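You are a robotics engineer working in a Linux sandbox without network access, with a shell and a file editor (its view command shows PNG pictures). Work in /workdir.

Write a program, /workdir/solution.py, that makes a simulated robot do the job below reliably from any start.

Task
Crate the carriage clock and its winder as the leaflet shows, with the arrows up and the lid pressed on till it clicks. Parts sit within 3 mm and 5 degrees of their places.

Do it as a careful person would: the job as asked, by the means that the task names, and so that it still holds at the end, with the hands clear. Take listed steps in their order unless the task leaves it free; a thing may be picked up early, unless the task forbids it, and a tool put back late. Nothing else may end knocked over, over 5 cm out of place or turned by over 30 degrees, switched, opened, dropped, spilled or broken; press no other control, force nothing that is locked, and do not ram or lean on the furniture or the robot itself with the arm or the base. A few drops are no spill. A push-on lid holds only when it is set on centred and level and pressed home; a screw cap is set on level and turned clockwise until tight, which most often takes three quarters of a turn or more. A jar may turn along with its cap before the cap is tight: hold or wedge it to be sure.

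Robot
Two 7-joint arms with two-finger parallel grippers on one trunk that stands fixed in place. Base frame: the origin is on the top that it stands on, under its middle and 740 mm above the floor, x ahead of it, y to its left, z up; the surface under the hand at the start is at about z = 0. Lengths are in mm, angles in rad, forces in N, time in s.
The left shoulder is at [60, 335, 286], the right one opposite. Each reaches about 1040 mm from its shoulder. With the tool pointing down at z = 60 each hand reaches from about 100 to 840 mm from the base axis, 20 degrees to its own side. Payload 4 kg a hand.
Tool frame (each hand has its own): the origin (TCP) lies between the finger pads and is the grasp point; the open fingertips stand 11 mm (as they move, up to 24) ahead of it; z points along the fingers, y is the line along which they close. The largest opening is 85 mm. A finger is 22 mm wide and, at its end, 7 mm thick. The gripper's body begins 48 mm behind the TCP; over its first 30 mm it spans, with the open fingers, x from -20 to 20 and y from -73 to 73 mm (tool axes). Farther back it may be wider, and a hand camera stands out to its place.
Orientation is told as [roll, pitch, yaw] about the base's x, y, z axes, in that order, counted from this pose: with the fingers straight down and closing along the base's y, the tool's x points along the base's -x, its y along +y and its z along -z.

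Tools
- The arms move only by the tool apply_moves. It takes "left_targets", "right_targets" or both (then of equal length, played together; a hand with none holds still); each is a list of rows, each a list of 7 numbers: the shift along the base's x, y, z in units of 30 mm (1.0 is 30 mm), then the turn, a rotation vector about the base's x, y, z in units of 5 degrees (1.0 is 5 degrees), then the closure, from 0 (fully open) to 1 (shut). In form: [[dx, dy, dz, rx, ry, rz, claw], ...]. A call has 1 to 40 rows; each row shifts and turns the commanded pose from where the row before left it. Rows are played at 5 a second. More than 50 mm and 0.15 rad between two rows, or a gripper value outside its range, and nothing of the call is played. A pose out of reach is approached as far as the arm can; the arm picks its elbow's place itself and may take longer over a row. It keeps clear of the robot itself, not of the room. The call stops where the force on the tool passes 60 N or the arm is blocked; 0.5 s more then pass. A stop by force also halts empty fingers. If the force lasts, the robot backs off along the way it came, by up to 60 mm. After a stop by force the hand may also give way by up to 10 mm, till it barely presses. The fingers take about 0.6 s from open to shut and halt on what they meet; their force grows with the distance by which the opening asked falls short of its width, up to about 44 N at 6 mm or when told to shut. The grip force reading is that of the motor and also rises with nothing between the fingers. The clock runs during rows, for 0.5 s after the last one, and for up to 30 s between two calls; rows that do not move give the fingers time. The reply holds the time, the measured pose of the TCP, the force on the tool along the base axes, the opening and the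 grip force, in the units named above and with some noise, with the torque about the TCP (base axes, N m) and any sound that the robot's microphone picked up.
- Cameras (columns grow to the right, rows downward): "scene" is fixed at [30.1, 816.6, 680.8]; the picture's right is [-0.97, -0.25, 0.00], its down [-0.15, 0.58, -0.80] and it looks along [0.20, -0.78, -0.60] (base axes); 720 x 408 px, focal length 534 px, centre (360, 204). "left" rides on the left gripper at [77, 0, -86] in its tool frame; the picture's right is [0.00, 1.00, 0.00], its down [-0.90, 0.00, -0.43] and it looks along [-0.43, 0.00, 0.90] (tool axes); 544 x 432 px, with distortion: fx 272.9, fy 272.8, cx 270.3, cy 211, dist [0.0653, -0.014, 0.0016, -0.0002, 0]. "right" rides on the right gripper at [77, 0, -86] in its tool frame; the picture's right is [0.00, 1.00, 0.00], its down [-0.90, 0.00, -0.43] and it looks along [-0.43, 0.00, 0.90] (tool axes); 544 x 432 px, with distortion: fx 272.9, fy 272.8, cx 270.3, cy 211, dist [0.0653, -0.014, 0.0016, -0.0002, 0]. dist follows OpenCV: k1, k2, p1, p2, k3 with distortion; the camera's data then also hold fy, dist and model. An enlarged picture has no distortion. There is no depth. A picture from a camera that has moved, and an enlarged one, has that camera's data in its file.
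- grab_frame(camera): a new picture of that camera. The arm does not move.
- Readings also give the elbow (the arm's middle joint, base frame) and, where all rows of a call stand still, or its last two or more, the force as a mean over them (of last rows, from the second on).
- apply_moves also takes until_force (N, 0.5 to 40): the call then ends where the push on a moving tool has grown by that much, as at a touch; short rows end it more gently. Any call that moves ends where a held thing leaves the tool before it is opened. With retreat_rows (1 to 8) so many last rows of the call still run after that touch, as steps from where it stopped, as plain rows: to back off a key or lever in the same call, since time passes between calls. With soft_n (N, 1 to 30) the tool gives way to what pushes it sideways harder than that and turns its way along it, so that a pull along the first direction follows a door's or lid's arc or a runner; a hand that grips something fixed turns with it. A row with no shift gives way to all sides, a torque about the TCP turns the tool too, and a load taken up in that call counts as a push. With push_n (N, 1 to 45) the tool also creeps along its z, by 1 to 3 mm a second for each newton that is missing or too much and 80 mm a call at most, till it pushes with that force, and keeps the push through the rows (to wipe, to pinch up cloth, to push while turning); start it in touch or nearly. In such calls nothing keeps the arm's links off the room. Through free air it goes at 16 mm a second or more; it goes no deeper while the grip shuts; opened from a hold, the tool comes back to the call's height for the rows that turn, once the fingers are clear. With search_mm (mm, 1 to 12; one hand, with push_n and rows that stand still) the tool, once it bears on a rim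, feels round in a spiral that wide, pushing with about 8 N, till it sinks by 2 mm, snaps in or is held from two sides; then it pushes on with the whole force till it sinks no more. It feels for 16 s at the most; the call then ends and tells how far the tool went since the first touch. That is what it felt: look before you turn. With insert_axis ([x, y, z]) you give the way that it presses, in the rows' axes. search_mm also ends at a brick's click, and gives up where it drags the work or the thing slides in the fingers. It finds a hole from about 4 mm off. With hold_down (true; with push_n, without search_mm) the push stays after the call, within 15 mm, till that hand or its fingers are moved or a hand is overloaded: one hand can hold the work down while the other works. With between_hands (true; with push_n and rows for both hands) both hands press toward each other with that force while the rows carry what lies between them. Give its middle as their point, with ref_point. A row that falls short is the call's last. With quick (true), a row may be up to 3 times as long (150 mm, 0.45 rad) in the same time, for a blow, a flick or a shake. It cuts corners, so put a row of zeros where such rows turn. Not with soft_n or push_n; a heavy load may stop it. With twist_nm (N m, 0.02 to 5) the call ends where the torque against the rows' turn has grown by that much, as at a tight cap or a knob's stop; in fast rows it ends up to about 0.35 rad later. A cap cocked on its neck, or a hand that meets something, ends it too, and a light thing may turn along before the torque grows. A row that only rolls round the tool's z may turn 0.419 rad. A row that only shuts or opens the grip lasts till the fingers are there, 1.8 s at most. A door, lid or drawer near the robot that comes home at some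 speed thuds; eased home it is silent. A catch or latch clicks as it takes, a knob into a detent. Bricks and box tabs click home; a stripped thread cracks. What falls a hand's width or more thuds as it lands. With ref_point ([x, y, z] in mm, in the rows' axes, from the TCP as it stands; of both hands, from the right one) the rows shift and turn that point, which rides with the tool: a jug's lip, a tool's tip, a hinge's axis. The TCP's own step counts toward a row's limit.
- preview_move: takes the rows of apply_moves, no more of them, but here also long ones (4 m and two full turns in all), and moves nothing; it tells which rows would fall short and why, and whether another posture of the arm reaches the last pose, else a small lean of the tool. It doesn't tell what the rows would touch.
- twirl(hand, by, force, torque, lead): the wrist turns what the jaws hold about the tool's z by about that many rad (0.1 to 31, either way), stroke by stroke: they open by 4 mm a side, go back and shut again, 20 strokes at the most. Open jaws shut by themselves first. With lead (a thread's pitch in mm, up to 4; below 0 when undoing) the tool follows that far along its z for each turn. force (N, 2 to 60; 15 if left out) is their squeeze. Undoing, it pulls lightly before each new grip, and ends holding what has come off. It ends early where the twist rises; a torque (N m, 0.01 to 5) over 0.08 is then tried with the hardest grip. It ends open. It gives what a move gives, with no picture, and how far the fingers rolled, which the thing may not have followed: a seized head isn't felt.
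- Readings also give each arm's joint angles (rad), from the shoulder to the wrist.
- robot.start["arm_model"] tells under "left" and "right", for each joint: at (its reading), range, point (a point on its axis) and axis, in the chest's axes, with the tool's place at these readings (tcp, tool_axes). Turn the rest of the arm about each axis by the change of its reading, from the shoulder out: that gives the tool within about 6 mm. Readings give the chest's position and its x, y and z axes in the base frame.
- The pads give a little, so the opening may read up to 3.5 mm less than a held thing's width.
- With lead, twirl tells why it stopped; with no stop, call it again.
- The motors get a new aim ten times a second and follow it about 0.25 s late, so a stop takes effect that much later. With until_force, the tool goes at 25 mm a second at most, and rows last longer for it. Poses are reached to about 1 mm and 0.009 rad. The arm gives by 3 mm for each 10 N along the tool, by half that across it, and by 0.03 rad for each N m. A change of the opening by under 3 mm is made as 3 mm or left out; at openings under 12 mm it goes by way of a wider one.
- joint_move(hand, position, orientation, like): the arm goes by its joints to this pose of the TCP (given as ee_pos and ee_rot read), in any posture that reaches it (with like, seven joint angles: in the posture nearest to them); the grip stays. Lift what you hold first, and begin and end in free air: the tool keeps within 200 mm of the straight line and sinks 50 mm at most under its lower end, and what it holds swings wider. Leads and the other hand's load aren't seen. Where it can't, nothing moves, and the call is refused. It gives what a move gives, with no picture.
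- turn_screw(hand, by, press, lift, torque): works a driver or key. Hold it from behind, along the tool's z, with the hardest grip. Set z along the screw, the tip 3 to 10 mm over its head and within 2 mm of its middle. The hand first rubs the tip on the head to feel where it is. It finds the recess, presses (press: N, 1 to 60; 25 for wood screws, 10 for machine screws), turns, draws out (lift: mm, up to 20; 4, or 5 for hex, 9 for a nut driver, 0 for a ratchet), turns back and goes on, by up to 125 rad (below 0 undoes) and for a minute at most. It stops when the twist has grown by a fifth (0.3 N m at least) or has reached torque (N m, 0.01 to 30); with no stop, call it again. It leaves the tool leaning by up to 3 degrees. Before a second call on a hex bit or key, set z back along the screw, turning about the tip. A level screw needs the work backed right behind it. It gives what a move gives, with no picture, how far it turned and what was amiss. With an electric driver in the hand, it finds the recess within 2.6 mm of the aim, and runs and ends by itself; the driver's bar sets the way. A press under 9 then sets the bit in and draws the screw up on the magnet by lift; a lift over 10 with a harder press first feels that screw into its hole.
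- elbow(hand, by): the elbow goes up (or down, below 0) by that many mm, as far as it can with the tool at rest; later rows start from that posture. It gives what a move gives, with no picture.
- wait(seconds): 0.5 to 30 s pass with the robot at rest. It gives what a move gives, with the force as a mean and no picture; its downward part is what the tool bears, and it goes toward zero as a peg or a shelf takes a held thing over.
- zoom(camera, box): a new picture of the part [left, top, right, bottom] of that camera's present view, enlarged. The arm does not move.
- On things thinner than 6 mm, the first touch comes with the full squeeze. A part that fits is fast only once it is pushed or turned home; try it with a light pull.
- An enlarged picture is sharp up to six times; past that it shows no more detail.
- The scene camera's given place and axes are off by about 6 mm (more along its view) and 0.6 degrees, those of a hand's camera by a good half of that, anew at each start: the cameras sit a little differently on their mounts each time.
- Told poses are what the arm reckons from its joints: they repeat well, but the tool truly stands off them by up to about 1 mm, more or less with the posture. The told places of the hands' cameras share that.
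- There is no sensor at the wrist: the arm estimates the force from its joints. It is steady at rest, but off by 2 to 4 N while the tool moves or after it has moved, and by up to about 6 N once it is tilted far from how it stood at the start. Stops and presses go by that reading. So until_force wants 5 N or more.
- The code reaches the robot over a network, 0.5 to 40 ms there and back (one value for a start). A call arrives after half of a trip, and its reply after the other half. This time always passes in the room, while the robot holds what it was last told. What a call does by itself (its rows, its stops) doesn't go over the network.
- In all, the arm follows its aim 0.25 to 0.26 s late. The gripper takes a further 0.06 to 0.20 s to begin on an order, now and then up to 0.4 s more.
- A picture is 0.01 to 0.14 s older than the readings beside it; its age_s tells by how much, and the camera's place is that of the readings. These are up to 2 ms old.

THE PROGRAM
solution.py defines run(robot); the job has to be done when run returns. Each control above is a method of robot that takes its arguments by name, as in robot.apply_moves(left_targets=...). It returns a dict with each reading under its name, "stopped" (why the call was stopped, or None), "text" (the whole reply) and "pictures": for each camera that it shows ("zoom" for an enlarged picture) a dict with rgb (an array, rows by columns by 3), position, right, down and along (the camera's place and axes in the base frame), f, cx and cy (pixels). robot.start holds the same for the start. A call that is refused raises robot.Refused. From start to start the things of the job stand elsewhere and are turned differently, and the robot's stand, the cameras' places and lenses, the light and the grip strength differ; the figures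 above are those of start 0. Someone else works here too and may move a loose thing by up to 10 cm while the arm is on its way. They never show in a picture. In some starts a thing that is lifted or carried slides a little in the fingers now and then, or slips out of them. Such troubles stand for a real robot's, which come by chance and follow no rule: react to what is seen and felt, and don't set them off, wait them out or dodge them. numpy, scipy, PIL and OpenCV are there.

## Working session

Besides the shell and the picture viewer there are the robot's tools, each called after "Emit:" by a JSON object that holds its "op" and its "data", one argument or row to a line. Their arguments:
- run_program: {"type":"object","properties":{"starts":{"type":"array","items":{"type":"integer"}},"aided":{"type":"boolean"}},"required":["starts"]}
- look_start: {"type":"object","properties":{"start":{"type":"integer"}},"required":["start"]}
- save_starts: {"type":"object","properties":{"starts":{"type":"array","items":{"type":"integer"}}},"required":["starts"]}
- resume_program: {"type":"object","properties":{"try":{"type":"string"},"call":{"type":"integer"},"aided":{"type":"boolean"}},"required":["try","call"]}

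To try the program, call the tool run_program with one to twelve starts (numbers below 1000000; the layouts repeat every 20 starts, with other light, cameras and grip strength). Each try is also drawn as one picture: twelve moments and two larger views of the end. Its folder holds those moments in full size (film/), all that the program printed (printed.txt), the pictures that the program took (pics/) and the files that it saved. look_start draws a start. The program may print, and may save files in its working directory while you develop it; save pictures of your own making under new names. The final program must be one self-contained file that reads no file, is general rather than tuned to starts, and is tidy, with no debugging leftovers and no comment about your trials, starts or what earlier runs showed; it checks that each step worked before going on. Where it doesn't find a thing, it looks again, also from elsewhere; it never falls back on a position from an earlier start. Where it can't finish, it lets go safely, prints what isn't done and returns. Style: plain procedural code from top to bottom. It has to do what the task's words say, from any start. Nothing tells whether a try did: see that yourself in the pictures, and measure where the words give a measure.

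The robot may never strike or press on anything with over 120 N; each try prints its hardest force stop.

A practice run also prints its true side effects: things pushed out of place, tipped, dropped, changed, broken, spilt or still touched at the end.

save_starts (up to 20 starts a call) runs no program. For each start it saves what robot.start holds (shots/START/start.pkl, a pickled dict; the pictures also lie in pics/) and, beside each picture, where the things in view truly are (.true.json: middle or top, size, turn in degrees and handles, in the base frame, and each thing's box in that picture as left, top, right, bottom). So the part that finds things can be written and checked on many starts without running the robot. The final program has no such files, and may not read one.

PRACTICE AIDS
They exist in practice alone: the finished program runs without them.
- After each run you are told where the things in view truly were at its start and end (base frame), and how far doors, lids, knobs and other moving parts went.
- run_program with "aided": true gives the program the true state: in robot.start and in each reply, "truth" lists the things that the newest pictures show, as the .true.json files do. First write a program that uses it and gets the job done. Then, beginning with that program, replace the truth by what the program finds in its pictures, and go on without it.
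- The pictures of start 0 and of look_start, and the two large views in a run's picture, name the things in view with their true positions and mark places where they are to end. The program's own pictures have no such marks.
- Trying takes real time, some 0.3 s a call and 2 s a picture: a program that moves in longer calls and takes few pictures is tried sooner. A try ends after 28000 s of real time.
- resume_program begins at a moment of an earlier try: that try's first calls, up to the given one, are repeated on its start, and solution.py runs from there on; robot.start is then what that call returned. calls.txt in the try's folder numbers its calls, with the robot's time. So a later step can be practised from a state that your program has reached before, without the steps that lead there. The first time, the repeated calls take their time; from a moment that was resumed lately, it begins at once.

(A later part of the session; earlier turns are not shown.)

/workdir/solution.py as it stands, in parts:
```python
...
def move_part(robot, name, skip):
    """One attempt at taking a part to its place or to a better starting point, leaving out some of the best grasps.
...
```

```bash
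cd /workdir; dev/lg 041_start147 "near panel ==>" 75 | cut -c1-170 | grep -v "see_site\|steer"; echo; dev/lg 041_start142 "post 3 ==>" 45 | cut -c1-170
```

```text
[398 514] move_part near panel ==> placed 
[398 514] plan left panel n 24 final True right w 5 o 27.0 slant 0/0 goal [-72 -0 101 0 0 90.] 
[408 532] refit #145 see_part v[130] sup [1.0] n 71 d [0.9 0.5] [355.1 60.9 61.1 -0 -0.5 0.1] 
[414 538] refit #146 see_part v[131] sup [1.0] n 71 d [0.4 0.1] [354.7 61.1 61.1 -0 -0.6 0.1] 
[419 543] refit #147 see_load v[132, 133] sup [1.0] n 88 d [0.5 0.3] [355.8 61.4 106.4 -0.2 -0.3 -0.] 
[419 543] pick -> True 
[421 548] joint r [-117.3 0.7 262.] F [-0.1, 0.7, 0.4] o 0.0 STOP ['heard: thud', 'stopped (right hand): the held thing left the tool; the commanded pose is now the measu
[421 548] travel FAILED 
[423 550] move_part left panel ==> lost 
[427 561] refit #149 inspect v[134, 135] sup [0.4, 0.97] n 297 d [5.3 0.5] [-120.6 -2.9 62.5 -0.3 0 90.4] 
[427 561] inspect -> True 
[427 561] plan left panel n 16 final True right w 5 o 27.0 slant 0/0 goal [-72 -0 101 0 0 90.] 
[434 565] refit #151 see_part v[139] sup [1.0] n 71 d [1.1 0.4] [-121 -3.4 61.6 0 0.3 90.4] 
[437 568] refit #152 see_part v[140] sup [1.0] n 71 d [0.3 0.2] [-121 -3.6 61.3 0 0.4 90.2] 
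[442 573] refit #153 see_load v[141, 142] sup [0.91, 0.91] n 89 d [0.3 0.4] [-120.8 -4.7 106.3 0 0.9 90.6] 
[442 573] pick -> True 
[445 574] refit #155 see_load v[143, 144] sup [0.92, 0.9] n 88 d [0.2 0.2] [-117.4 -0.5 214.1 0.1 0.6 90.2] 
[451 584] lower to 189.4 F [-0.7 -0.2 1.6] o 4.7 part [-72.4 -0.8 189 0.1 -0.1 90.1] 
[453 584] refit #157 see_load v[145, 146] sup [0.98] n 89 d [0.3 0.4] [-72.6 -0.7 188.9 0.3 -0.3 89.8] 
[454 586] lower to 183.4 F [0.7 0.9 1.2] o 4.7 part [-73.1 -0.4 183.6 0.3 -0.3 89.8] 
[456 586] refit #158 see_load v[147, 148] sup [0.97] n 75 d [0 0.1] [-73.1 -0.3 183.6 0.2 -0.2 89.8] 
[457 592] lower to 100.4 F [-0.9 -2.6 4.3] o 4.7 part [-73 0.2 101.3 0.2 -0 89.8] 
[457 592] slides_in -> True 
[461 598] apply r [-73.1 -0.4 171.8] F [-1.3, -1.0, 1.6] o 0.0 {'until_force': 8} STOP ["stopped in row 14 (right hand): the force on the tool changed by as much as was a
[462 599] pressed_down -> True 
[462 599] move_part left panel ==> placed 
[462 599] plan right panel n 20 final True right w 5 o 27.0 slant 0/0 goal [72 0 101 0 0 90.] 
[469 605] refit #160 see_part v[152] sup [1.0] n 124 d [1.7 0.4] [353.7 116 61.3 -0.1 0.2 0.3] 
[475 610] refit #161 see_part v[153] sup [1.0] n 71 d [0.2 0.2] [353.6 116 61.1 -0.2 0.4 0.2] 
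[480 615] refit #162 see_load v[154, 155] sup [0.93, 0.93] n 87 d [0.5 0.4] [354.2 116.9 107.5 0.2 0.5 0.4] 
[480 615] pick -> True 
[483 618] refit #164 see_load v[156, 157] sup [0.91, 0.91] n 89 d [0.1 0.1] [116.2 -0.2 213.1 -0.1 0.2 90.1] 
[489 628] lower to 189.6 F [0.7 0.2 1.4] o 4.7 part [71.1 0.1 190.1 0.3 -0.1 89.5] 
[491 628] refit #166 see_load v[158, 159] sup [0.91] n 77 d [0 0.1] [71.1 0.1 190.1 0.3 -0.1 89.6] 
[492 630] lower to 183.6 F [0 1.2 0.5] o 4.7 part [71.6 -0.2 183.4 0.3 -0.1 89.6] 
[494 630] refit #167 see_load v[160, 161] sup [0.89, 0.88] n 75 d [0 0.1] [71.7 -0.2 183.4 0.3 -0.1 89.6] 
[495 636] lower to 100.6 F [0.7 -0.8 4.1] o 4.7 part [71.6 0.3 100.9 0.3 0 89.6] 
[495 636] slides_in -> True 
[499 642] apply r [72.1 -0.1 171.8] F [-0.3, 0.6, -0.3] o 0.0 {'until_force': 8} STOP ["stopped in row 14 (right hand): the force on the tool changed by as much as was as
[500 643] pressed_down -> True 
[500 643] move_part right panel ==> placed 
[504 652] search (176, 118, 34) v[162, 163] 0.80 [321.49 -94.92 31.91 0.13 0.27 -154.56] 
[504 652] inspect -> True 
[504 652] plan lid n 38 final True left w 22 o 44.0 slant 0/0 goal [0 0 158 0 0 180.] 
[513 674] refit #170 see_part v[167] sup [0.93, 0.94] n 135 d [1.7 0.3] [321.7 -94.8 30.3 -0 0.5 -154.7] 
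[515 675] refit #172 see_part v[168] sup [0.92, 0.93] n 134 d [0.5 0.1] [321.9 -94.7 29.8 -0.1 0.4 -154.8] 
[519 680] refit #174 see_load v[169] sup [0.96] n 115 d [0.5 0.7] [321.8 -94.9 74.5 -0.4 -0.3 -154.9] 
[519 680] pick -> True 
[520 682] joint l [195.2 -2.6 224.5] F [2.4, 2.5, 4.4] o 11.5 STOP ['heard: thud', 'stopped (left hand): the held thing left the tool; the commanded pose is now the measu
[520 682] travel FAILED 
[522 685] move_part lid ==> lost 
[526 693] search (176, 118, 34) v[170, 171] 0.94 [219.79 -20.07 39.7 8.41 -0.49 17.13] 
[526 693] inspect -> True 
[526 693] plan lid n 28 final True left w 22 o 44.0 slant 8/0 goal [0 0 158 0 0 0.] 
[534 702] refit #176 see_part v[175] sup [0.95] n 135 d [1.5 0.3] [219.4 -20.4 38.3 8.2 -0.4 17.] 
[538 705] refit #177 see_part v[176] sup [0.98] n 134 d [0.5 0.1] [219.1 -20 38 8.2 -0.3 17.1] 
[542 710] refit #178 see_load v[177] sup [0.92, 0.92] n 114 d [0.2 0.3] [218.4 -20.3 82.9 8.5 -0.3 17.] 
[542 710] pick -> True 
[545 714] refit #181 see_load v[178] sup [0.92, 0.98] n 114 d [0.6 0.8] [-0.9 1.1 183.7 0.6 -0.5 -0.] 
[548 718] lower to 159.5 F [-1.7 1 2.5] o 22.0 part [-0.3 1.2 159.6 0.2 -0.3 -0.] 
[549 718] refit #182 see_load v[179] sup [0.99] n 114 d [0.6 0.7] [-0.2 1 159.1 -0.3 0.2 -0.1] 
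[550 721] apply l [1.1 0.8 178.6] F [-6.1, 4.2, 23.8] o 22.0 {'push_n': 25} ['heard: snap']
[550 721] clicks_home -> True 
[553 724] refit #183 see_part v[180] sup [0.95] n 134 d [0.3 0.2] [-0.1 0.9 157.3 -0.1 -0.2 -0.1] 
[553 724] move_part lid ==> placed 

[250 344] move_part post 3 ==> placed 
[250 344] plan post 4 n 162 final True left w 20 o 42.0 slant 0/0 goal [-72 -43 89.5 0 0 -90.] 
[255 351] fit #100 see_site v[81, 82, 83] sup 1.00 n 125 d [0.63 0.2] [-0.57 0.28 -0 -0.08 0.04 -0.18] 
[257 354] refit #101 see_part v[84] sup [0.92, 0.9] n 156 d [0.5 0.3] [-364.8 100.2 77.1 -0.1 0.2 -0.1] 
[263 359] refit #103 see_part v[85] sup [0.9, 0.91] n 154 d [0.2 0.2] [-365 100.1 77 -0 0.4 -0.2] 
[267 365] refit #106 see_load v[86] sup [0.81, 0.88, 0.89] n 144 d [2.2 0.7] [-364.9 99.2 120 0.4 0.5 -0.5] 
[267 365] pick -> True 
[268 366] joint l [-262.7 90.7 183.8] F [-0.5, -0.6, -0.9] o 10.3 STOP ['stopped (left hand): the held thing left the tool; the commanded pose is now the measured one']
[268 366] travel FAILED 
[270 369] move_part post 4 ==> lost 
[274 374] refit #108 inspect v[87, 88] UNSEEN sup [0.19, 0.26, 0.28, 0.32] n 699 d [0 0.] [-263.7 89.4 73.6 0.2 0.6 -24.9] 
[274 374] inspect -> False 
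[280 383] search (20, 20, 119) v[89, 90] 0.27 [-370 97.32 34.46 78.31 1.06 41.48] 1.1s
[280 383] inspect -> True 1.3s
[280 383] plan post 4 n 8 final True right w 20 o 42.0 slant 48/30 goal [-72 -43 89.5 0 0 180.] 
[287 396] fit #112 see_site v[91, 92, 93] sup 0.96 n 225 d [0.86 0.21] [-0.17 0.72 -0.43 -0.17 0.06 0.12] 
[289 406] refit #116 see_part v[94] sup [0.21, 0.64, 0.7, 0.96] n 211 d [5.8 13.1] [-368.4 100.4 39.1 90 0.3 35.7] 
[289 406] move_part post 4 ==> again 
[289 406] plan post 4 n 33 final False right w 20 o 42.0 slant 45/45 goal [-280 -100 73.5 0 0 -45.04] 
[291 408] refit #117 see_part v[95] sup [1.0] n 126 d [0.1 0.1] [-368.3 100.3 39.1 90 0.3 35.8] 
[293 409] refit #118 see_part v[96] sup [0.95] n 99 d [0.2 0.1] [-368.5 100.3 39.2 90 0.2 35.8] 
[297 414] refit #119 see_load v[97] sup [0.86, 0.84, 0.84] n 66 d [0.3 0.2] [-368.8 100.9 85.1 90 0.2 35.8] 
[297 414] pick -> True 
[300 421] refit #123 see_load v[98] sup [0.89, 0.92, 0.91] n 60 d [0.8 0.4] [-279.7 -98.7 108.9 -0.3 -0.5 -44.7] 
[301 421] refit #125 see_load v[99] sup [0.89, 0.9, 0.88] n 63 d [0 0.1] [-279.6 -98.7 108.9 -0.3 -0.5 -44.6] 
[307 428] lower to 79.5 F [2.4 0.4 0.3] o 20.0 part [-280.3 -100.1 79.5 -0.3 0 -45.3] 
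[308 430] lower to 71.5 F [0.3 1 3.5] o 20.0 part [-280.6 -100 73.1 -0.4 0.1 -45.2] 
[310 433] move_part post 4 ==> lost 
[318 447] refit #128 inspect v[100, 101] sup [0.97] n 358 d [0.8 0.4] [-280.8 -99.8 72.9 0 0.1 -45.4] 
[318 447] inspect -> True 
[318 447] plan post 4 n 114 final True right w 20 o 42.0 slant 15/15 goal [-72 -43 89.5 0 0 -90.] 
[327 459] fit #129 see_site v[102, 103, 104] sup 1.00 n 100 d [0.38 0.17] [-0.07 0.21 -0.31 0.01 -0.12 0.11] 
[329 462] refit #130 see_part v[105] sup [0.96] n 213 d [0.6 0.3] [-280.3 -100 72.5 0.2 0 -45.6] 
[335 468] refit #131 see_part v[106] sup [0.95] n 218 d [0.8 0.2] [-281 -99.9 72.8 0.4 0 -45.5] 
[339 473] refit #133 see_load v[107] sup [0.93, 0.96] n 170 d [0.6 0.5] [-280.3 -100.5 117.8 0.2 -0.1 -44.9] 
[339 473] pick -> True 
[341 476] refit #134 see_load v[108] sup [0.93, 0.94] n 130 d [0.3 0.2] [-71.8 -42.6 131.1 -0.3 0.1 -89.9] 
[347 484] lower to 107.0 F [0.5 1 -0.1] o 20.0 part [-71.9 -42.9 106.8 -0.1 -0 -89.9] 
[348 484] refit #136 see_load v[109] sup [0.97] n 110 d [0.1 0.1] [-71.8 -43 106.9 -0 -0.1 -89.9] 
[349 486] lower to 101.0 F [0.3 1 -1.2] o 20.0 part [-72.1 -42.6 100.4 0 -0.1 -89.9] 
[350 486] refit #137 see_load v[110] sup [0.87, 0.86, 0.64] n 106 d [0.1 0.] [-72 -42.5 100.5 -0 -0.1 -89.9] 
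[351 487] lower to 89.0 F [1.3 1.4 0.1] o 20.0 part [-72.2 -42.7 89.4 -0 -0.1 -89.9] 
[351 487] slides_in -> True 
[354 490] refit #140 see_part v[111] sup [0.99] n 146 d [0.7 0.3] [-72.3 -42.5 89.6 0 -0.2 -89.9] 
[354 490] move_part post 4 ==> placed 
```

```bash
cd /workdir; ls runs/041_start157 | grep -v "^v[0-9]"; head -c 600 runs/041_start157/printed.txt; ls dev
```

```text
calls.txt
film
film.png
fits.pkl
log.txt
pics
printed.txt
solution.py
The clock is crated and the lid is on.
bed:p winder:p clock:p cap:p p1:p p2:p p3:p p4:p far:p near:p left:p right:p lid:p t 660 pics 157 cpu 22
a_head.py
b_geom.py
c_parts.py
d_arm.py
e_edges.py
ef_find.py
f_look.py
g_plan.py
h_work.py
lg
lib0.py
mk.sh
mont.py
odd
ortho.py
survey.pkl
vs
x_exp.py
x_exp2.py
x_log.py
x_res.py
x_util.py
y_fake.py
y_off.py
y_sim.py
```

```bash
cd /workdir; f=$(ls shots/*/pics/*.true.json | head -1); head -c 700 $f; echo; for r in runs/039* runs/041*; do echo -n "$(basename $r | cut -c5-) "; awk '/plan foam bed/{p="bed"} /plan winder/{p="wi"} /plan clock/{p="clock"} /plan foam cap/{p="cap"} /plan post 1/{p="post"} /plan post 2/{p=""} /see_site/{s[p]=$0} /see_part/{q[p]=$0} END{split("bed clock cap",k," "); for(i=1;i<=3;i++){n=split(s[k[i]],a,"["); split(a[n],b," "); m=split(q[k[i]],c,"["); split(c[m],d," "); printf "%s site %5.1f %5.1f got %5.1f %5.1f | ",k[i],b[1],b[2],d[1],d[2]}; n=split(s["post"],a,"["); split(a[n],b," "); printf "base %5.1f %5.1f\n",b[1],b[2]}' $r/log.txt; done
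```

```text
{"time_s": 0.0, "things": [{"name": "foam bed", "centre": [290.0, 240.0, 29.0], "size": [118.0, 58.0, 30.0], "yaw": -90.0, "tilt": 0, "foot_top_z": [14.0, 44.0], "box": [279, 82, 404, 145]}, {"name": "carriage clock", "centre": [430.0, 413.0, 50.0], "size": [62.0, 40.0, 72.0], "yaw": 91.0, "tilt": 0, "foot_top_z": [14.0, 86.0], "box": [443, 211, 525, 270]}, {"name": "clock winder", "centre": [200.0, 375.0, 43.0], "size": [24.0, 7.0, 50.0], "yaw": -90.0, "tilt": 0, "foot_top_z": [18.0, 68.0], "box": [496, -14, 555, 8]}, {"name": "foam cap", "centre": [152.0, 8.0, 26.0], "size": [84.0, 58.0, 23.0], "yaw": 36.0, "tilt": 0, "foot_top_z": [14.0, 37.0], "box": [69, -13, 120, 11]}, {"name": "corner
start120 bed site  -0.9   0.4 got  -0.8   0.2 | clock site  -0.6  -0.0 got  -0.2  -0.0 | cap site  -2.4   0.4 got  -1.7   0.4 | base  -0.2  -0.1
start121 bed site  -0.5  -0.5 got  -0.8  -0.4 | clock site  -0.8  -0.7 got  -1.2  -0.3 | cap site   1.0   0.2 got   0.4  -0.3 | base  -0.4  -0.1
start123 bed site   0.2   0.3 got   0.2   0.5 | clock site  -0.6   0.9 got   0.6   1.0 | cap site  -0.9   0.8 got  -0.4   1.0 | base  -0.5   1.5
start124 bed site   1.0   0.9 got   1.1   0.4 | clock site   0.2   0.5 got   1.0   0.4 | cap site   1.2   0.4 got   1.0   0.6 | base   0.2   0.2
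start125 bed site  -0.3   0.7 got  -0.2   1.5 | clock site   0.7   1.5 got  -0.6   1.5 | cap site  -1.8   1.3 got  -0.8   1.9 | base   0.1   0.9
start130 bed site  -0.5   0.3 got  -0.7  -0.2 | clock site   0.2   1.3 got   0.2   1.0 | cap site  -1.8   0.6 got  -1.2   1.2 | base  -0.3  -0.4
start133 bed site   0.5  -0.9 got   0.7  -0.6 | clock site   0.3   0.4 got   0.4   0.5 | cap site   0.9   0.1 got   0.0   0.4 | base   0.3  -1.2
start134 bed site  -0.5   0.0 got  -0.4   0.1 | clock site  -1.5  -0.5 got  -0.1  -0.7 | cap site  -0.6  -0.3 got  -0.8  -1.0 | base  -0.2  -0.1
start135 bed site  -0.3  -0.1 got   0.6  -0.6 | clock site   1.3  -1.3 got   0.1  -0.7 | cap site   1.5  -0.1 got   1.5   0.2 | base  -0.6  -1.4
start137 bed site   0.2   0.2 got   0.0   0.1 | clock site   1.1   0.8 got   0.6   1.3 | cap site  -0.5   0.9 got  -1.0   1.1 | base   1.4   0.4
start142 bed site   0.3   0.1 got   0.3   0.4 | clock site  -0.2  -0.5 got   0.2   0.5 | cap site  -0.3   1.2 got  -0.5   1.3 | base  -0.3  -0.5
start143 bed site   1.1  -0.2 got   1.2  -0.3 | clock site   0.3  -0.1 got   1.4   0.4 | cap site   1.1  -0.3 got   1.8  -0.6 | base  -0.0   1.0
start146 bed site  -0.4   0.0 got  -0.3  -0.5 | clock site   0.1  -0.3 got  -0.3  -0.4 | cap site  -0.0  -0.1 got   0.6  -0.4 | base   0.1   0.2
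start147 bed site  -0.5   0.4 got  -0.2   1.1 | clock site   1.0  -0.0 got   0.4  -0.1 | cap site   1.2   0.0 got   1.4  -0.4 | base  -0.3   0.8
start148 bed site  -1.1   1.6 got  -1.0   1.5 | clock site  -1.6   2.3 got  -0.7   2.9 | cap site  -2.5   2.0 got  -2.0   2.4 | base  -0.2   0.2
start149 bed site   1.1  -0.5 got   1.2  -1.0 | clock site   0.8   0.5 got   0.9   0.1 | cap site  -0.3  -0.1 got   0.1  -0.5 | base   2.1  -1.3
start151 bed site   0.2  -0.3 got   0.1   0.0 | clock site   1.0   0.5 got   0.7   0.5 | cap site   0.8   0.3 got   0.3  -0.1 | base   0.8  -0.8
start152 bed site   0.4   0.7 got   0.5   0.4 | clock site   0.1   0.7 got   0.4   0.9 | cap site   1.2   1.5 got   0.8   1.4 | base   0.7   0.2
start156 bed site   0.1   0.7 got   0.2   0.3 | clock site  -0.5  -0.6 got   0.1   0.3 | cap site  -1.5   0.3 got  -0.3   0.9 | base  -0.5   0.9
start157 bed site   0.7   0.4 got   0.7   0.9 | clock site   2.0   0.0 got   2.2  -0.1 | cap site   2.6  -0.1 got   2.1  -0.1 | base   0.9  -0.1
start158 bed site   0.7  -0.0 got   0.5  -0.0 | clock site   0.6   0.6 got  -0.1   0.9 | cap site   0.0   1.0 got   1.1   0.8 | base   0.1   0.6
start159 bed site  -0.2   0.2 got  -0.2   0.3 | clock site  -1.3   0.8 got  -0.6   0.5 | cap site   1.1   0.7 got   0.4   0.5 | base  -0.1   0.4
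```

```bash
cd /workdir; for r in runs/0[0-4]*; do [ -f $r/log.txt ] || continue; grep -q "drop" <(tail -40 $r/solution.py | grep -i "emul\|DROP") && e=E || e=-; n=$(grep "held thing left" $r/log.txt | grep -c " o \(0\.[0-9]\|[0-9]\.[0-9]\|1[0-4]\.[0-9]\|3[0-9]\.[0-9]\|5[0-2]\.[0-9]\) "); k=$(grep -c "move_part.*placed" $r/log.txt); s=${r##*start}; echo "$((s%20)) $(basename $r) $e slips=$n placed=$k"; done | awk '$3=="-"{split($4,a,"="); split($5,b,"="); S[$1]+=a[2]; P[$1]+=b[2]; if(a[2]>0) L[$1]=L[$1]" "$2} END{for(i=0;i<20;i++) print i, "slips",S[i],"placed",P[i],L[i]}'
```

```text
0 slips 1 placed 33  025_start40
1 slips  placed  
2 slips 0 placed 34 
3 slips  placed  
4 slips 0 placed 0 
5 slips  placed  
6 slips  placed  
7 slips  placed  
8 slips  placed  
9 slips 1 placed 23  025_start49
10 slips  placed  
11 slips  placed  
12 slips  placed  
13 slips  placed  
14 slips  placed  
15 slips  placed  
16 slips  placed  
17 slips  placed  
18 slips  placed  
19 slips  placed  
```

```bash
cd /workdir; for r in runs/0[0-4]*; do [ -f $r/log.txt ] || continue; b=$(basename $r); echo "${b%%_*} ${b##*start} $(grep "held thing left" $r/log.txt | grep -c " o \(0\.[0-9]\|[0-9]\.[0-9]\|1[0-4]\.[0-9]\|3[0-9]\.[0-9]\|5[0-2]\.[0-9]\) ") $(grep -c "move_part.*placed" $r/log.txt)"; done | awk '{R[$1]=R[$1]" "$2"("$4($3>0?" S"$3:"")")"} END{for(k in R) print k, R[k]}' | sort | cut -c1-260
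```

```text
014  40(0) 42(0) 44(0) 49(0)
015  40(1) 42(0) 49(2)
016  49(0)
017  49(0)
018  40(2) 42(3) 49(2)
019  40(0)
020  40(0)
021  40(0)
022  40(3) 42(1) 49(0)
023  40(0)
024  40(10) 42(9) 49(8)
025  40(8 S1) 42(9) 49(3 S1)
026  49(0)
027  40(0)
028  42(0)
029  42(0)
030  40(9) 42(12) 49(8)
031  43(2) 46(4 S1) 47(4) 51(4)
032  47(0)
033  45(13) 63(13)
034  41(13) 54(13) 57(13) 59(13 S1)
035  48(9) 50(13) 52(13) 53(13) 55(13) 56(13) 58(13) 64(13)
036  60(13) 62(13) 66(13) 67(13) 68(13) 69(13) 71(13) 78(13)
037  80(13) 82(12) 83(13) 85(9) 88(8 S1) 92(6) 93(13) 96(4)
038  101(3) 104(3) 105(2 S1) 108(3) 112(3) 116(3)
039  120(13) 121(13) 123(13 S1) 124(13) 125(13) 130(13) 133(13) 134(13) 135(13) 137(10)
040  122(11) 126(12) 137(12)
041  142(13 S1) 143(13 S1) 146(13) 147(13 S3) 148(13) 149(13) 151(13) 152(13) 156(13) 157(13) 158(13) 159(13)
```

```bash
cd /workdir; cat /tmp/drop2.py; for r in runs/037* runs/038*; do echo "$(basename $r) $(tail -1 $r/printed.txt)"; done; dev/lg 038_start105 "plan winder" 30 | cut -c1-150; cat dev/y_off.py | head -60
```

```text
import os
DROP={'foam bed','winder','post 1','post 3'}
def _drop(robot,hand):
    arm=state[hand]; name=arm['load']; DROP.discard(name); c=arm['closure']
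    log('DROP',name,loc(state['parts'][name]))
    z=[0,0,0,0,0,0]
    note(robot.apply_moves(**{hand+'_targets':[z+[max(0.,1-(arm['width']+7)/85)]]}))
    note(robot.apply_moves(**{hand+'_targets':[z+[c]]}))
    CL['res'].append('!')
def mode(robot): return 'lift' if int(robot.start['pictures']['scene']['rgb'].sum())%5<0 else 'carry'
_sl=see_load
def see_load(robot,hand,*a):
    if mode(robot)=='lift' and state[hand]['load'] in DROP: _drop(robot,hand)
    return _sl(robot,hand,*a)
_br=bring
def bring(robot,hand,frame):
    arm=state[hand]
    if mode(robot)=='carry' and arm['load'] in DROP:
        P=state['parts'][arm['load']]; mid=P.copy(); w=0.15+0.1*(int(robot.start['pictures']['scene']['rgb'].sum())%4); mid[:3,3]=(1-w)*P[:3,3]+w*frame[:3,3]
        for up in (0,25,50,80):
            if travel(robot,hand,raised(mid,up)@inverse(arm['grip'])): break
        _drop(robot,hand)
    return _br(robot,hand,frame)
_install=install
def install(robot,name):
    if name not in ('foam bed','winder','post 1','post 3') or name=='winder' and CL['res'][-1].startswith('GAVEUP'): return True
    if not _install(robot,name): CL['res'].append('GAVEUP-'+name)
    return True
ATTEMPTS=6
037_start80 lift ! bed:l bed:a bed:l bed:p ! winder:l winder:p ! clock:l clock:p ! cap:l cap:p ! p1:l p1:p p2:p ! p3:l p3:p p4:p far:p ! near:l near:p ! left:l left:p right:p ! lid:l lid:p t 981 pics 230 cpu 40
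037_start82 lift ! bed:l bed:p ! winder:l winder:p clock:a ! clock:l clock:l clock:l clock:p ! cap:l cap:p ! p1:l p1:p p2:p ! p3:l GAVEUP-post 3 p4:p far:p ! near:l near:p ! left:l left:p right:p ! lid:l lid:p t 1134 pics 253 cpu 73
037_start83 lift ! bed:l bed:p ! winder:l winder:p ! clock:l clock:l clock:l clock:p ! cap:p ! p1:l p1:p p2:p ! p3:l p3:p p4:p far:p ! near:l near:p ! left:l left:p right:p ! lid:l lid:p t 970 pics 222 cpu 48
037_start85 carry ! bed:l bed:p ! winder:l winder:s winder:s winder:s winder:s winder:s winder:s winder:s winder:s winder:s GAVEUP-winder ! clock:l clock:l clock:l clock:s clock:l clock:l clock:p ! cap:l cap:p ! p1:l p1:s p1:s p1:s p1:s p1:s p1:s p1:s p1:s p1:s GAVEUP-post 1 p2:p ! p3:l p3:p p4:p far:p ! near:l GAVEUP-near panel ! left:l GAVEUP-left panel right:p ! lid:l lid:p t 1560 pics 307 cpu 171
037_start88 carry ! bed:l GAVEUP-foam bed winder:s winder:s winder:s winder:s winder:s winder:s winder:s winder:s winder:s winder:s GAVEUP-winder clock:s clock:s clock:s clock:s clock:s clock:s clock:s clock:s clock:s clock:s GAVEUP-clock ! cap:l GAVEUP-foam cap ! p1:l p1:s p1:s p1:s p1:s p1:s p1:s p1:s p1:s p1:s GAVEUP-post 1 p2:p ! p3:l p3:p p4:l p4:l p4:l p4:p far:p ! near:l near:l near:p ! left:l left:p right:p ! lid:l lid:p t 2077 pics 621 cpu 157
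037_start92 carry ! bed:l GAVEUP-foam bed winder:s winder:s winder:s winder:s winder:s winder:s winder:s winder:s winder:s winder:s GAVEUP-winder clock:s clock:s clock:s clock:s clock:s clock:s clock:s clock:s clock:s clock:s GAVEUP-clock cap:s cap:s cap:s cap:s cap:s cap:s cap:s cap:s cap:s cap:s GAVEUP-foam cap ! p1:l p1:s p1:s p1:s p1:s p1:s p1:s p1:s p1:s p1:s GAVEUP-post 1 p2:l GAVEUP-post 2 ! p3:l p3:p p4:p far:p ! near:l near:a near:l near:l near:l near:p ! left:l GAVEUP-left panel right:p ! lid:l lid:l lid:p t 4086 pics 1301 cpu 244
037_start93 lift ! bed:l bed:p ! winder:l winder:p ! clock:l clock:p ! cap:l cap:p ! p1:l p1:p p2:p ! p3:l p3:p p4:p far:p ! near:l near:p ! left:l left:p right:p ! lid:l lid:p t 992 pics 227 cpu 40
037_start96 carry ! bed:l GAVEUP-foam bed winder:s winder:s winder:s winder:s winder:s winder:s winder:s winder:s winder:s winder:s GAVEUP-winder clock:s clock:s clock:s clock:s clock:s clock:s clock:s clock:s clock:s clock:s GAVEUP-clock cap:s cap:s cap:s cap:s cap:s cap:s cap:s cap:s cap:s cap:s GAVEUP-foam cap ! p1:l p1:s p1:s p1:s p1:s p1:s p1:s p1:s p1:s p1:s GAVEUP-post 1 p2:p ! p3:l p3:s p3:s p3:s p3:s p3:s p3:s p3:s p3:s p3:s GAVEUP-post 3 p4:l p4:p far:p ! near:l near:s near:s near:s near:s near:s near:s near:s near:s near:s GAVEUP-near panel ! left:l GAVEUP-left panel right:s right:s right:s right:s right:s right:s right:s right:s right:s right:s GAVEUP-right panel ! lid:l lid:p t 4174 pics 1218 cpu 291
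038_start101 ! bed:l bed:p ! winder:l GAVEUP-winder ! p1:l p1:l p1:l p1:p ! p3:l p3:p t 598 pics 133 cpu 48
038_start104 ! bed:l bed:l bed:p ! winder:l winder:s winder:s winder:s winder:s winder:s GAVEUP-winder ! p1:l p1:a p1:l p1:l p1:p ! p3:l p3:p t 611 pics 120 cpu 44
038_start105 ! bed:l bed:p winder:l winder:s winder:s winder:s winder:s winder:s GAVEUP-winder ! p1:l GAVEUP-post 1 ! p3:l p3:p t 467 pics 96 cpu 46
038_start108 ! bed:l bed:p ! winder:l GAVEUP-winder ! p1:l p1:l p1:l p1:p ! p3:l p3:p t 685 pics 142 cpu 53
038_start112 ! bed:l bed:l bed:p ! winder:l GAVEUP-winder ! p1:l p1:a p1:l p1:l p1:p ! p3:l p3:p t 675 pics 132 cpu 47
038_start116 ! bed:l bed:p ! winder:l GAVEUP-winder ! p1:l p1:p ! p3:l p3:l p3:p t 613 pics 134 cpu 50
[86 166] plan winder n 10 final True left w 24 o 46.0 slant 30/30 goal [47 0 89 0 0 0.] 
[95 182] fit #19 see_site v[28, 29, 30] sup 0.93 n 242 d [1.21 0.14] [-0.11 -1.11 -0.47 -0.11 -0.08 0.05] 
[98 186] refit #20 see_part v[31] sup [0.99] n 88 d [0.8 0.5] [-345.7 -85.4 42.7 -0.4 0.1 0.1] 
[104 191] refit #21 see_part v[32] sup [1.0] n 88 d [0.5 0.2] [-345.8 -85.8 42.6 -0.5 0.1 0.3] 
[107 196] apply l [-346.3 -77.6 110.8] F [0.2, -0.7, -2.3] o 14.4 STOP ['stopped in row 5 (left hand): the held thing left the tool; the commanded pos
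[109 198] pick -> False 
[109 198] move_part winder ==> lost 
[113 202] refit #22 inspect v[33, 34] UNSEEN sup [0.1, 0.15, 0.17, 0.41] n 176 d [0 0.] [-345.8 -85.8 42.6 -0.5 0.1 0.3] 
[113 202] inspect -> False 
[117 207] search (24, 7, 50) v[35, 36] 0.20 [-343.74 -63.66 25.3 106.13 -6.12 174.2] 
[117 207] inspect -> False 
[119 210] search (24, 7, 50) v[37] 0.67 [-342.25 -63.23 18.54 87.89 -4.47 177.31] 
[123 221] search (24, 7, 50) v[38, 39] 0.35 [-344.64 -63.86 19.26 85.54 3.65 172.48] 
[123 221] inspect -> True 
[123 221] plan winder n 0 final False 
[123 221] move_part winder ==> stuck 
[127 232] refit #29 inspect v[40, 41] sup [0.4, 0.45, 0.63, 0.87] n 214 d [9.4 32.9] [-344.6 -61 28.2 118.1 -0.9 170.3] 
[127 232] inspect -> True 
[127 232] plan winder n 0 final False 
[127 232] move_part winder ==> stuck 
[131 238] refit #30 inspect v[42, 43] sup [0.93, 0.91] n 190 d [1 0.3] [-345 -61.8 28.1 117.9 -0.8 170.5] 
[131 238] inspect -> True 
[131 238] plan winder n 0 final False 
[131 238] move_part winder ==> stuck 
[135 244] refit #32 inspect v[44, 45] sup [0.91, 0.91] n 199 d [0.3 0.2] [-344.8 -61.8 28.1 117.9 -0.7 170.7] 
[135 244] inspect -> True 
[135 244] plan winder n 0 final False 
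[135 244] move_part winder ==> stuck 
[139 251] refit #34 inspect v[46, 47] sup [0.9, 0.89, 0.89] n 199 d [0.3 0.1] [-345 -61.7 28.3 117.9 -0.6 170.8] 
[139 251] inspect -> True 
# offline helpers
import pickle,glob,json,time,sys
from PIL import Image
np.set_printoptions(precision=2,suppress=True,linewidth=170)
NONE=np.zeros((0,15))
def load(f,opening=None):
    q=pickle.load(open(f,'rb'))
    if 'at' in q: 
        v=dict(q); v['rgb']=(cv2.imdecode(q['rgb'],1) if q['rgb'].ndim==1 else q['rgb']).astype(np.float32); return v
    v=dict(q); v.update(rgb=q['rgb'].astype(np.float32),at=pose(q['position'],np.c_[q['right'],q['down'],q['along']]),centre=np.array([q['cx'],q['cy']]))
    v['hand']=moved(q['tool'][None],gripper(opening))[0] if opening is not None else NONE
    return v
def draw(v,items,zoom=2,blockers=NONE,gain=1.):
    im=cv2.resize(np.clip(v['rgb']*gain,0,255).astype(np.uint8),None,fx=zoom,fy=zoom,interpolation=cv2.INTER_CUBIC)
    for sh,fr,col in items:
        p,_=seen_edges(v,sh,fr,np.vstack([blockers,v['hand']]))
        for u in project(v,p)[0]: cv2.circle(im,tuple(int(round(c*8)) for c in (u+.5)*zoom-.5),10,col,-1,cv2.LINE_AA,3)
    return im
def sheet(ims,cols,out='/tmp/m1.png'):
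    h=max(i.shape[0] for i in ims); w=max(i.shape[1] for i in ims); M=np.zeros((h*((len(ims)+cols-1)//cols),w*cols,3),np.uint8)
    for k,i in enumerate(ims): M[k//cols*h:k//cols*h+i.shape[0],k%cols*w:k%cols*w+i.shape[1]]=i
    Image.fromarray(M).save(out)
def brief(T): return np.r_[T[:3,3],Rotation.from_matrix(T[:3,:3]).as_euler('xyz',degrees=True)].round(2)
def truths(s):
    T=[]
    for c in ('scene','left','right'): T+=json.load(open(f'/workdir/shots/{s%20}/pics/000_{c}.true.json'))['things']
    return {t['name']:t for t in T}
def view_of(run,i): return load(glob.glob(f'/workdir/runs/{run}*/v{i:03d}.pkl')[0])
def fits_of(run): return pickle.load(open(glob.glob(f'/workdir/runs/{run}*/fits.pkl')[0],'rb'))
def restore(v):
    state.clear(); state.update(v['state']); state.setdefault('chance',np.random.default_rng(0))
def showfit(run,k,zoom=1,which=None):
    f=fits_of(run)[k]; sh=f['shape']
    return [draw(view_of(run,i),[(sh,f['result'][0],(255,0,255))],zoom,f['blockers']) for i in f['views'][which or slice(None)]]
def prof(v,frame,a,b,w=(0,0,0),thr=4,res=0.05):
    from scipy.ndimage import gaussian_filter1d as g
    from scipy.signal import find_peaks
    a=np.array(a,float);b=np.array(b,float);L=np.linalg.norm(b-a);s=np.arange(0,L,res); acc=0
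    for k in np.linspace(-1,1,15):
        u=project(v,carry(frame,a+np.outer(s/L,b-a)+k*np.array(w)))[0]
        acc=acc+cv2.remap(v['rgb'],u[None].astype(np.float32),None,cv2.INTER_CUBIC)[0]/15
    d=g(acc,0.12/res,axis=0,order=1)/res; m=np.linalg.norm(d,axis=1)
    pk,_=find_peaks(m,height=thr,prominence=thr); i=np.argmax(abs(b-a))
    return [(round(float((a+(b-a)*s[k]/L)[i]),2),int(np.sign(d[k].sum())*m[k])) for k in pk]
def ortho(v,frame,o,u,w,U,W,res=8,gain=1.,tick=5):
    a,b=np.meshgrid(np.arange(U[0],U[1],1/res),np.arange(W[1],W[0],-1/res))
    P=np.array(o,float)+a[...,None]*np.array(u)+b[...,None]*np.array(w)
    im=np.clip(gain*cv2.remap(v['rgb'],project(v,carry(frame,P))[0].astype(np.float32),None,cv2.INTER_CUBIC),0,255).astype(np.uint8)
    for x in range(int(np.ceil(U[0]/tick))*tick,int(U[1]),tick):
        for y in range(int(np.ceil(W[0]/tick))*tick,int(W[1]),tick):
            cv2.circle(im,(int((x-U[0])*res),int((W[1]-y)*res)),2 if x%(2*tick)==0 and y%(2*tick)==0 else 1,(0,255,255) if x*y else (255,0,0),-1)
    return im
```

```bash
cd /workdir; for s in 101 108 112 116 104; do echo "== $s"; dev/lg 038_start$s "DROP winder" 16 | cut -c1-130 | grep -v "inspect -> F"; done; cat dev/vs
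```

```text
== 101
[91 132] DROP winder [-207.61 -55.3 99.67 -1.18 -0.27 -0.14]
[97 140] move_part winder ==> lost 
[101 146] refit #40 inspect v[34, 35] UNSEEN sup [0.23, 0.52, 0.48, 0.35] n 136 d [0 0.] [48.8 -0.7 79.1 -0.3 -0.2 0.1] 
[105 153] search (24, 7, 50) v[36, 37] -0.00 [74.4 5.07 61.22 90.64 0.34 -0.27] 
[108 156] search (24, 7, 50) v[38] 0.31 [591.96 -29.26 5.96 91.01 -3.24 -81.13] 
[111 161] search (24, 7, 50) v[39] 0.34 [533.81 -30.13 7.72 97.76 -5.2 139.31] 
[113 163] search (24, 7, 50) v[40] 0.27 [540.59 -25.93 5.76 89.04 -7.05 123.04] 
[115 167] search (24, 7, 50) v[41] -0.08 [-224.6 -65.94 18.93 85.91 4.8 94.13] 
[117 171] search (24, 7, 50) v[42] -0.00 [-209.7 -44.55 20.32 93.95 5.05 79.29] 
[119 175] search (24, 7, 50) v[43] 0.06 [-73.07 -59.91 58.66 87.53 4.6 158.7] 
[121 178] search (24, 7, 50) v[44] 0.20 [90.63 33.76 60.71 83.91 -6.1 89.] 
[123 182] search (24, 7, 50) v[45] 0.04 [-417.26 89.51 23.31 83.68 -9.77 -58.] 
[125 184] search (24, 7, 50) v[46] 0.35 [-419.84 88.4 25.46 76.83 3.04 -38.58] 
[127 187] search (24, 7, 50) v[47] -0.00 [-194.73 -66.9 20.52 85.63 4.4 -104.16] 
== 108
[97 170] DROP winder [-207.36 -55.4 101.13 -0.63 -0.23 0.58]
[103 177] move_part winder ==> lost 
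[107 183] refit #26 inspect v[33, 34] UNSEEN sup [0.15, 0.16, 0.31, 0.21] n 139 d [0 0.] [46.6 0.5 79 -0 -0.1 0.2] 
[111 192] search (24, 7, 50) v[35, 36] 0.00 [80.06 -334.44 0 0 0 90.12] 
[113 195] search (24, 7, 50) v[37] -0.00 [-365.63 -48.36 22.4 78.72 -1.2 78.66] 
[115 197] search (24, 7, 50) v[38] 0.14 [-359.09 -30.94 22.41 82.46 4.12 87.45] 
[117 200] search (24, 7, 50) v[39] 0.22 [-356.2 -39.28 24.5 79.52 1.75 114.13] 
[119 203] search (24, 7, 50) v[40] 0.00 [80.06 -334.44 0 0 0 90.12] 
[121 206] search (24, 7, 50) v[41] -0.25 [578.95 2.22 7.29 92.95 -3.66 102.26] 
[123 209] search (24, 7, 50) v[42] -0.01 [-61.34 -74.68 56.4 89.15 10.49 -86.29] 
[125 213] search (24, 7, 50) v[43] -0.00 [-359.98 -78.33 20.97 90.22 8.7 60.27] 
[127 216] search (24, 7, 50) v[44] 0.40 [-350.85 -20.58 22.3 80.87 -1.07 10.03] 
[129 219] search (24, 7, 50) v[45] -0.00 [-347.1 -73.45 18.63 86.61 -0.32 4.41] 
[132 225] search (24, 7, 50) v[46] 0.04 [91.14 -38.3 58.76 91.62 -3.41 -75.97] 
== 112
[123 230] DROP winder [-208.61 -54.32 100.51 0.92 -1.45 -0.1]
[129 238] move_part winder ==> lost 
[133 245] refit #38 inspect v[42, 43] UNSEEN sup [0.17, 0.3, 0.33, 0.45] n 139 d [0 0.] [45.7 1.3 79 -0.2 -0.1 -0.1] 
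[137 257] search (24, 7, 50) v[44, 45] -0.00 [86.32 43.37 53.38 87.98 0.91 -84.09] 
[139 260] search (24, 7, 50) v[46] -0.19 [84.83 -43.52 61.07 83.13 0.09 2.51] 
[141 262] search (24, 7, 50) v[47] -0.10 [-224.97 -64.21 22.71 97.27 8.46 -54.64] 
[143 264] search (24, 7, 50) v[48] 0.00 [-74.49 -59.45 57.93 88.5 -3.08 176.58] 
[145 267] search (24, 7, 50) v[49] -0.13 [578.17 5.92 3.94 90 4.8 -76.17] 
[147 274] search (24, 7, 50) v[50] 0.43 [78.58 27.37 62.24 99.41 5.08 166.78] 
[152 284] search (24, 7, 50) v[51, 52] 0.00 [63.93 32.87 55.86 85.61 1.06 155.38] 
[154 288] search (24, 7, 50) v[53] -0.00 [-232.61 -59.09 18.28 87.84 -1.94 78.97] 
[156 290] search (24, 7, 50) v[54] -0.02 [-226.65 -65.96 20.31 95.82 7.69 -56.75] 
[158 292] search (24, 7, 50) v[55] -0.02 [-235.12 -37.21 19.69 92.02 2.85 -107.65] 
== 116
[98 146] DROP winder [-286.04 -70.09 94.62 0.45 0.31 0.29]
[103 154] move_part winder ==> lost 
[107 161] refit #23 inspect v[34, 35] UNSEEN sup [0.12, 0.31, 0.32, 0.1] n 139 d [0 0.] [47.7 0.6 79.1 0 0.3 0.3] 
[111 172] search (24, 7, 50) v[36, 37] 0.00 [-19.9 -334.9 0 0 0 90.02] 
[114 176] search (24, 7, 50) v[38] 0.00 [-19.9 -334.9 0 0 0 90.02] 
[116 178] search (24, 7, 50) v[39] 0.10 [-299.03 -74.72 23.02 103.35 6.28 -70.65] 
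[118 180] search (24, 7, 50) v[40] 0.00 [-19.9 -334.9 0 0 0 90.02] 
[120 182] search (24, 7, 50) v[41] 0.06 [584.19 15.61 4.86 89.18 -2.65 112.71] 
[122 185] search (24, 7, 50) v[42] -0.00 [609.26 -57.89 10.9 78.49 -5.69 -99.4] 
[125 192] search (24, 7, 50) v[43] 0.21 [-286.56 125.82 22.65 82.72 7.69 -24.02] 
[127 195] search (24, 7, 50) v[44] -0.00 [-286.42 -70.28 22.09 102.52 0.07 -12.17] 
[129 197] search (24, 7, 50) v[45] 0.38 [-293.49 138.78 24.73 77.59 -1.05 144.35] 
[131 200] search (24, 7, 50) v[46] 0.01 [-287.78 -71.88 21.21 99.84 2.62 -7.84] 
[134 205] search (24, 7, 50) v[47] 0.30 [560.34 -32.11 6.16 95.61 -0.19 -88.34] 
== 104
[135 207] DROP winder [-206.87 -55 100.54 -0.01 0.87 0.01]
[141 215] move_part winder ==> lost 
[145 221] refit #50 inspect v[43, 44] UNSEEN sup [0.18, 0.21, 0.22, 0.26] n 139 d [0 0.] [48.3 0.5 79 0.2 0 0.5] 
[149 230] search (24, 7, 50) v[45, 46] 0.00 [-149.27 -37.5 20.12 99.33 5.34 -124.6] 
[151 234] search (24, 7, 50) v[47] 0.53 [-177.21 -37.48 20.38 86.38 -11.51 110.66] 
[155 242] search (24, 7, 50) v[48, 49] 0.49 [-181.5 -38.98 15.6 90.28 3.77 110.35] 
[155 242] inspect -> True 
[155 242] plan winder n 0 final False 
[155 242] move_part winder ==> stuck 
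[159 249] refit #55 inspect v[50, 51] sup [0.75, 0.78, 0.78, 0.8] n 212 d [0.6 2.7] [-181.4 -38.3 15.6 89.2 6.2 109.5] 
[159 249] inspect -> True 
[159 249] plan winder n 0 final False 
[159 249] move_part winder ==> stuck 
[163 257] refit #58 inspect v[52, 53] sup [0.76, 0.76, 0.75, 0.76] n 212 d [0.2 0.3] [-181.2 -38.2 15.6 89.4 6.2 109.4] 
#!/usr/bin/env python3
# vs RUN cols id id ... (fK = fit K first view)
import sys
exec(open('/tmp/off.py').read())
run,cols=sys.argv[1],int(sys.argv[2]); ims=[]
for a in sys.argv[3:]:
    if a[0]=='f': ims+=showfit(run,int(a[1:]),1,slice(0,1))
    elif a[0]=='F': ims+=showfit(run,int(a[1:]),1)
    else: ims.append(np.clip(view_of(run,int(a))['rgb'],0,255).astype(np.uint8))
sheet(ims,cols)
```

```bash
cd /workdir; dev/vs 038_start108 3 37 38 42 43 44 45; cp /tmp/m1.png /tmp/m2.png; dev/vs 038_start104 2 47 48 49 50
```

```text
(no output)
```

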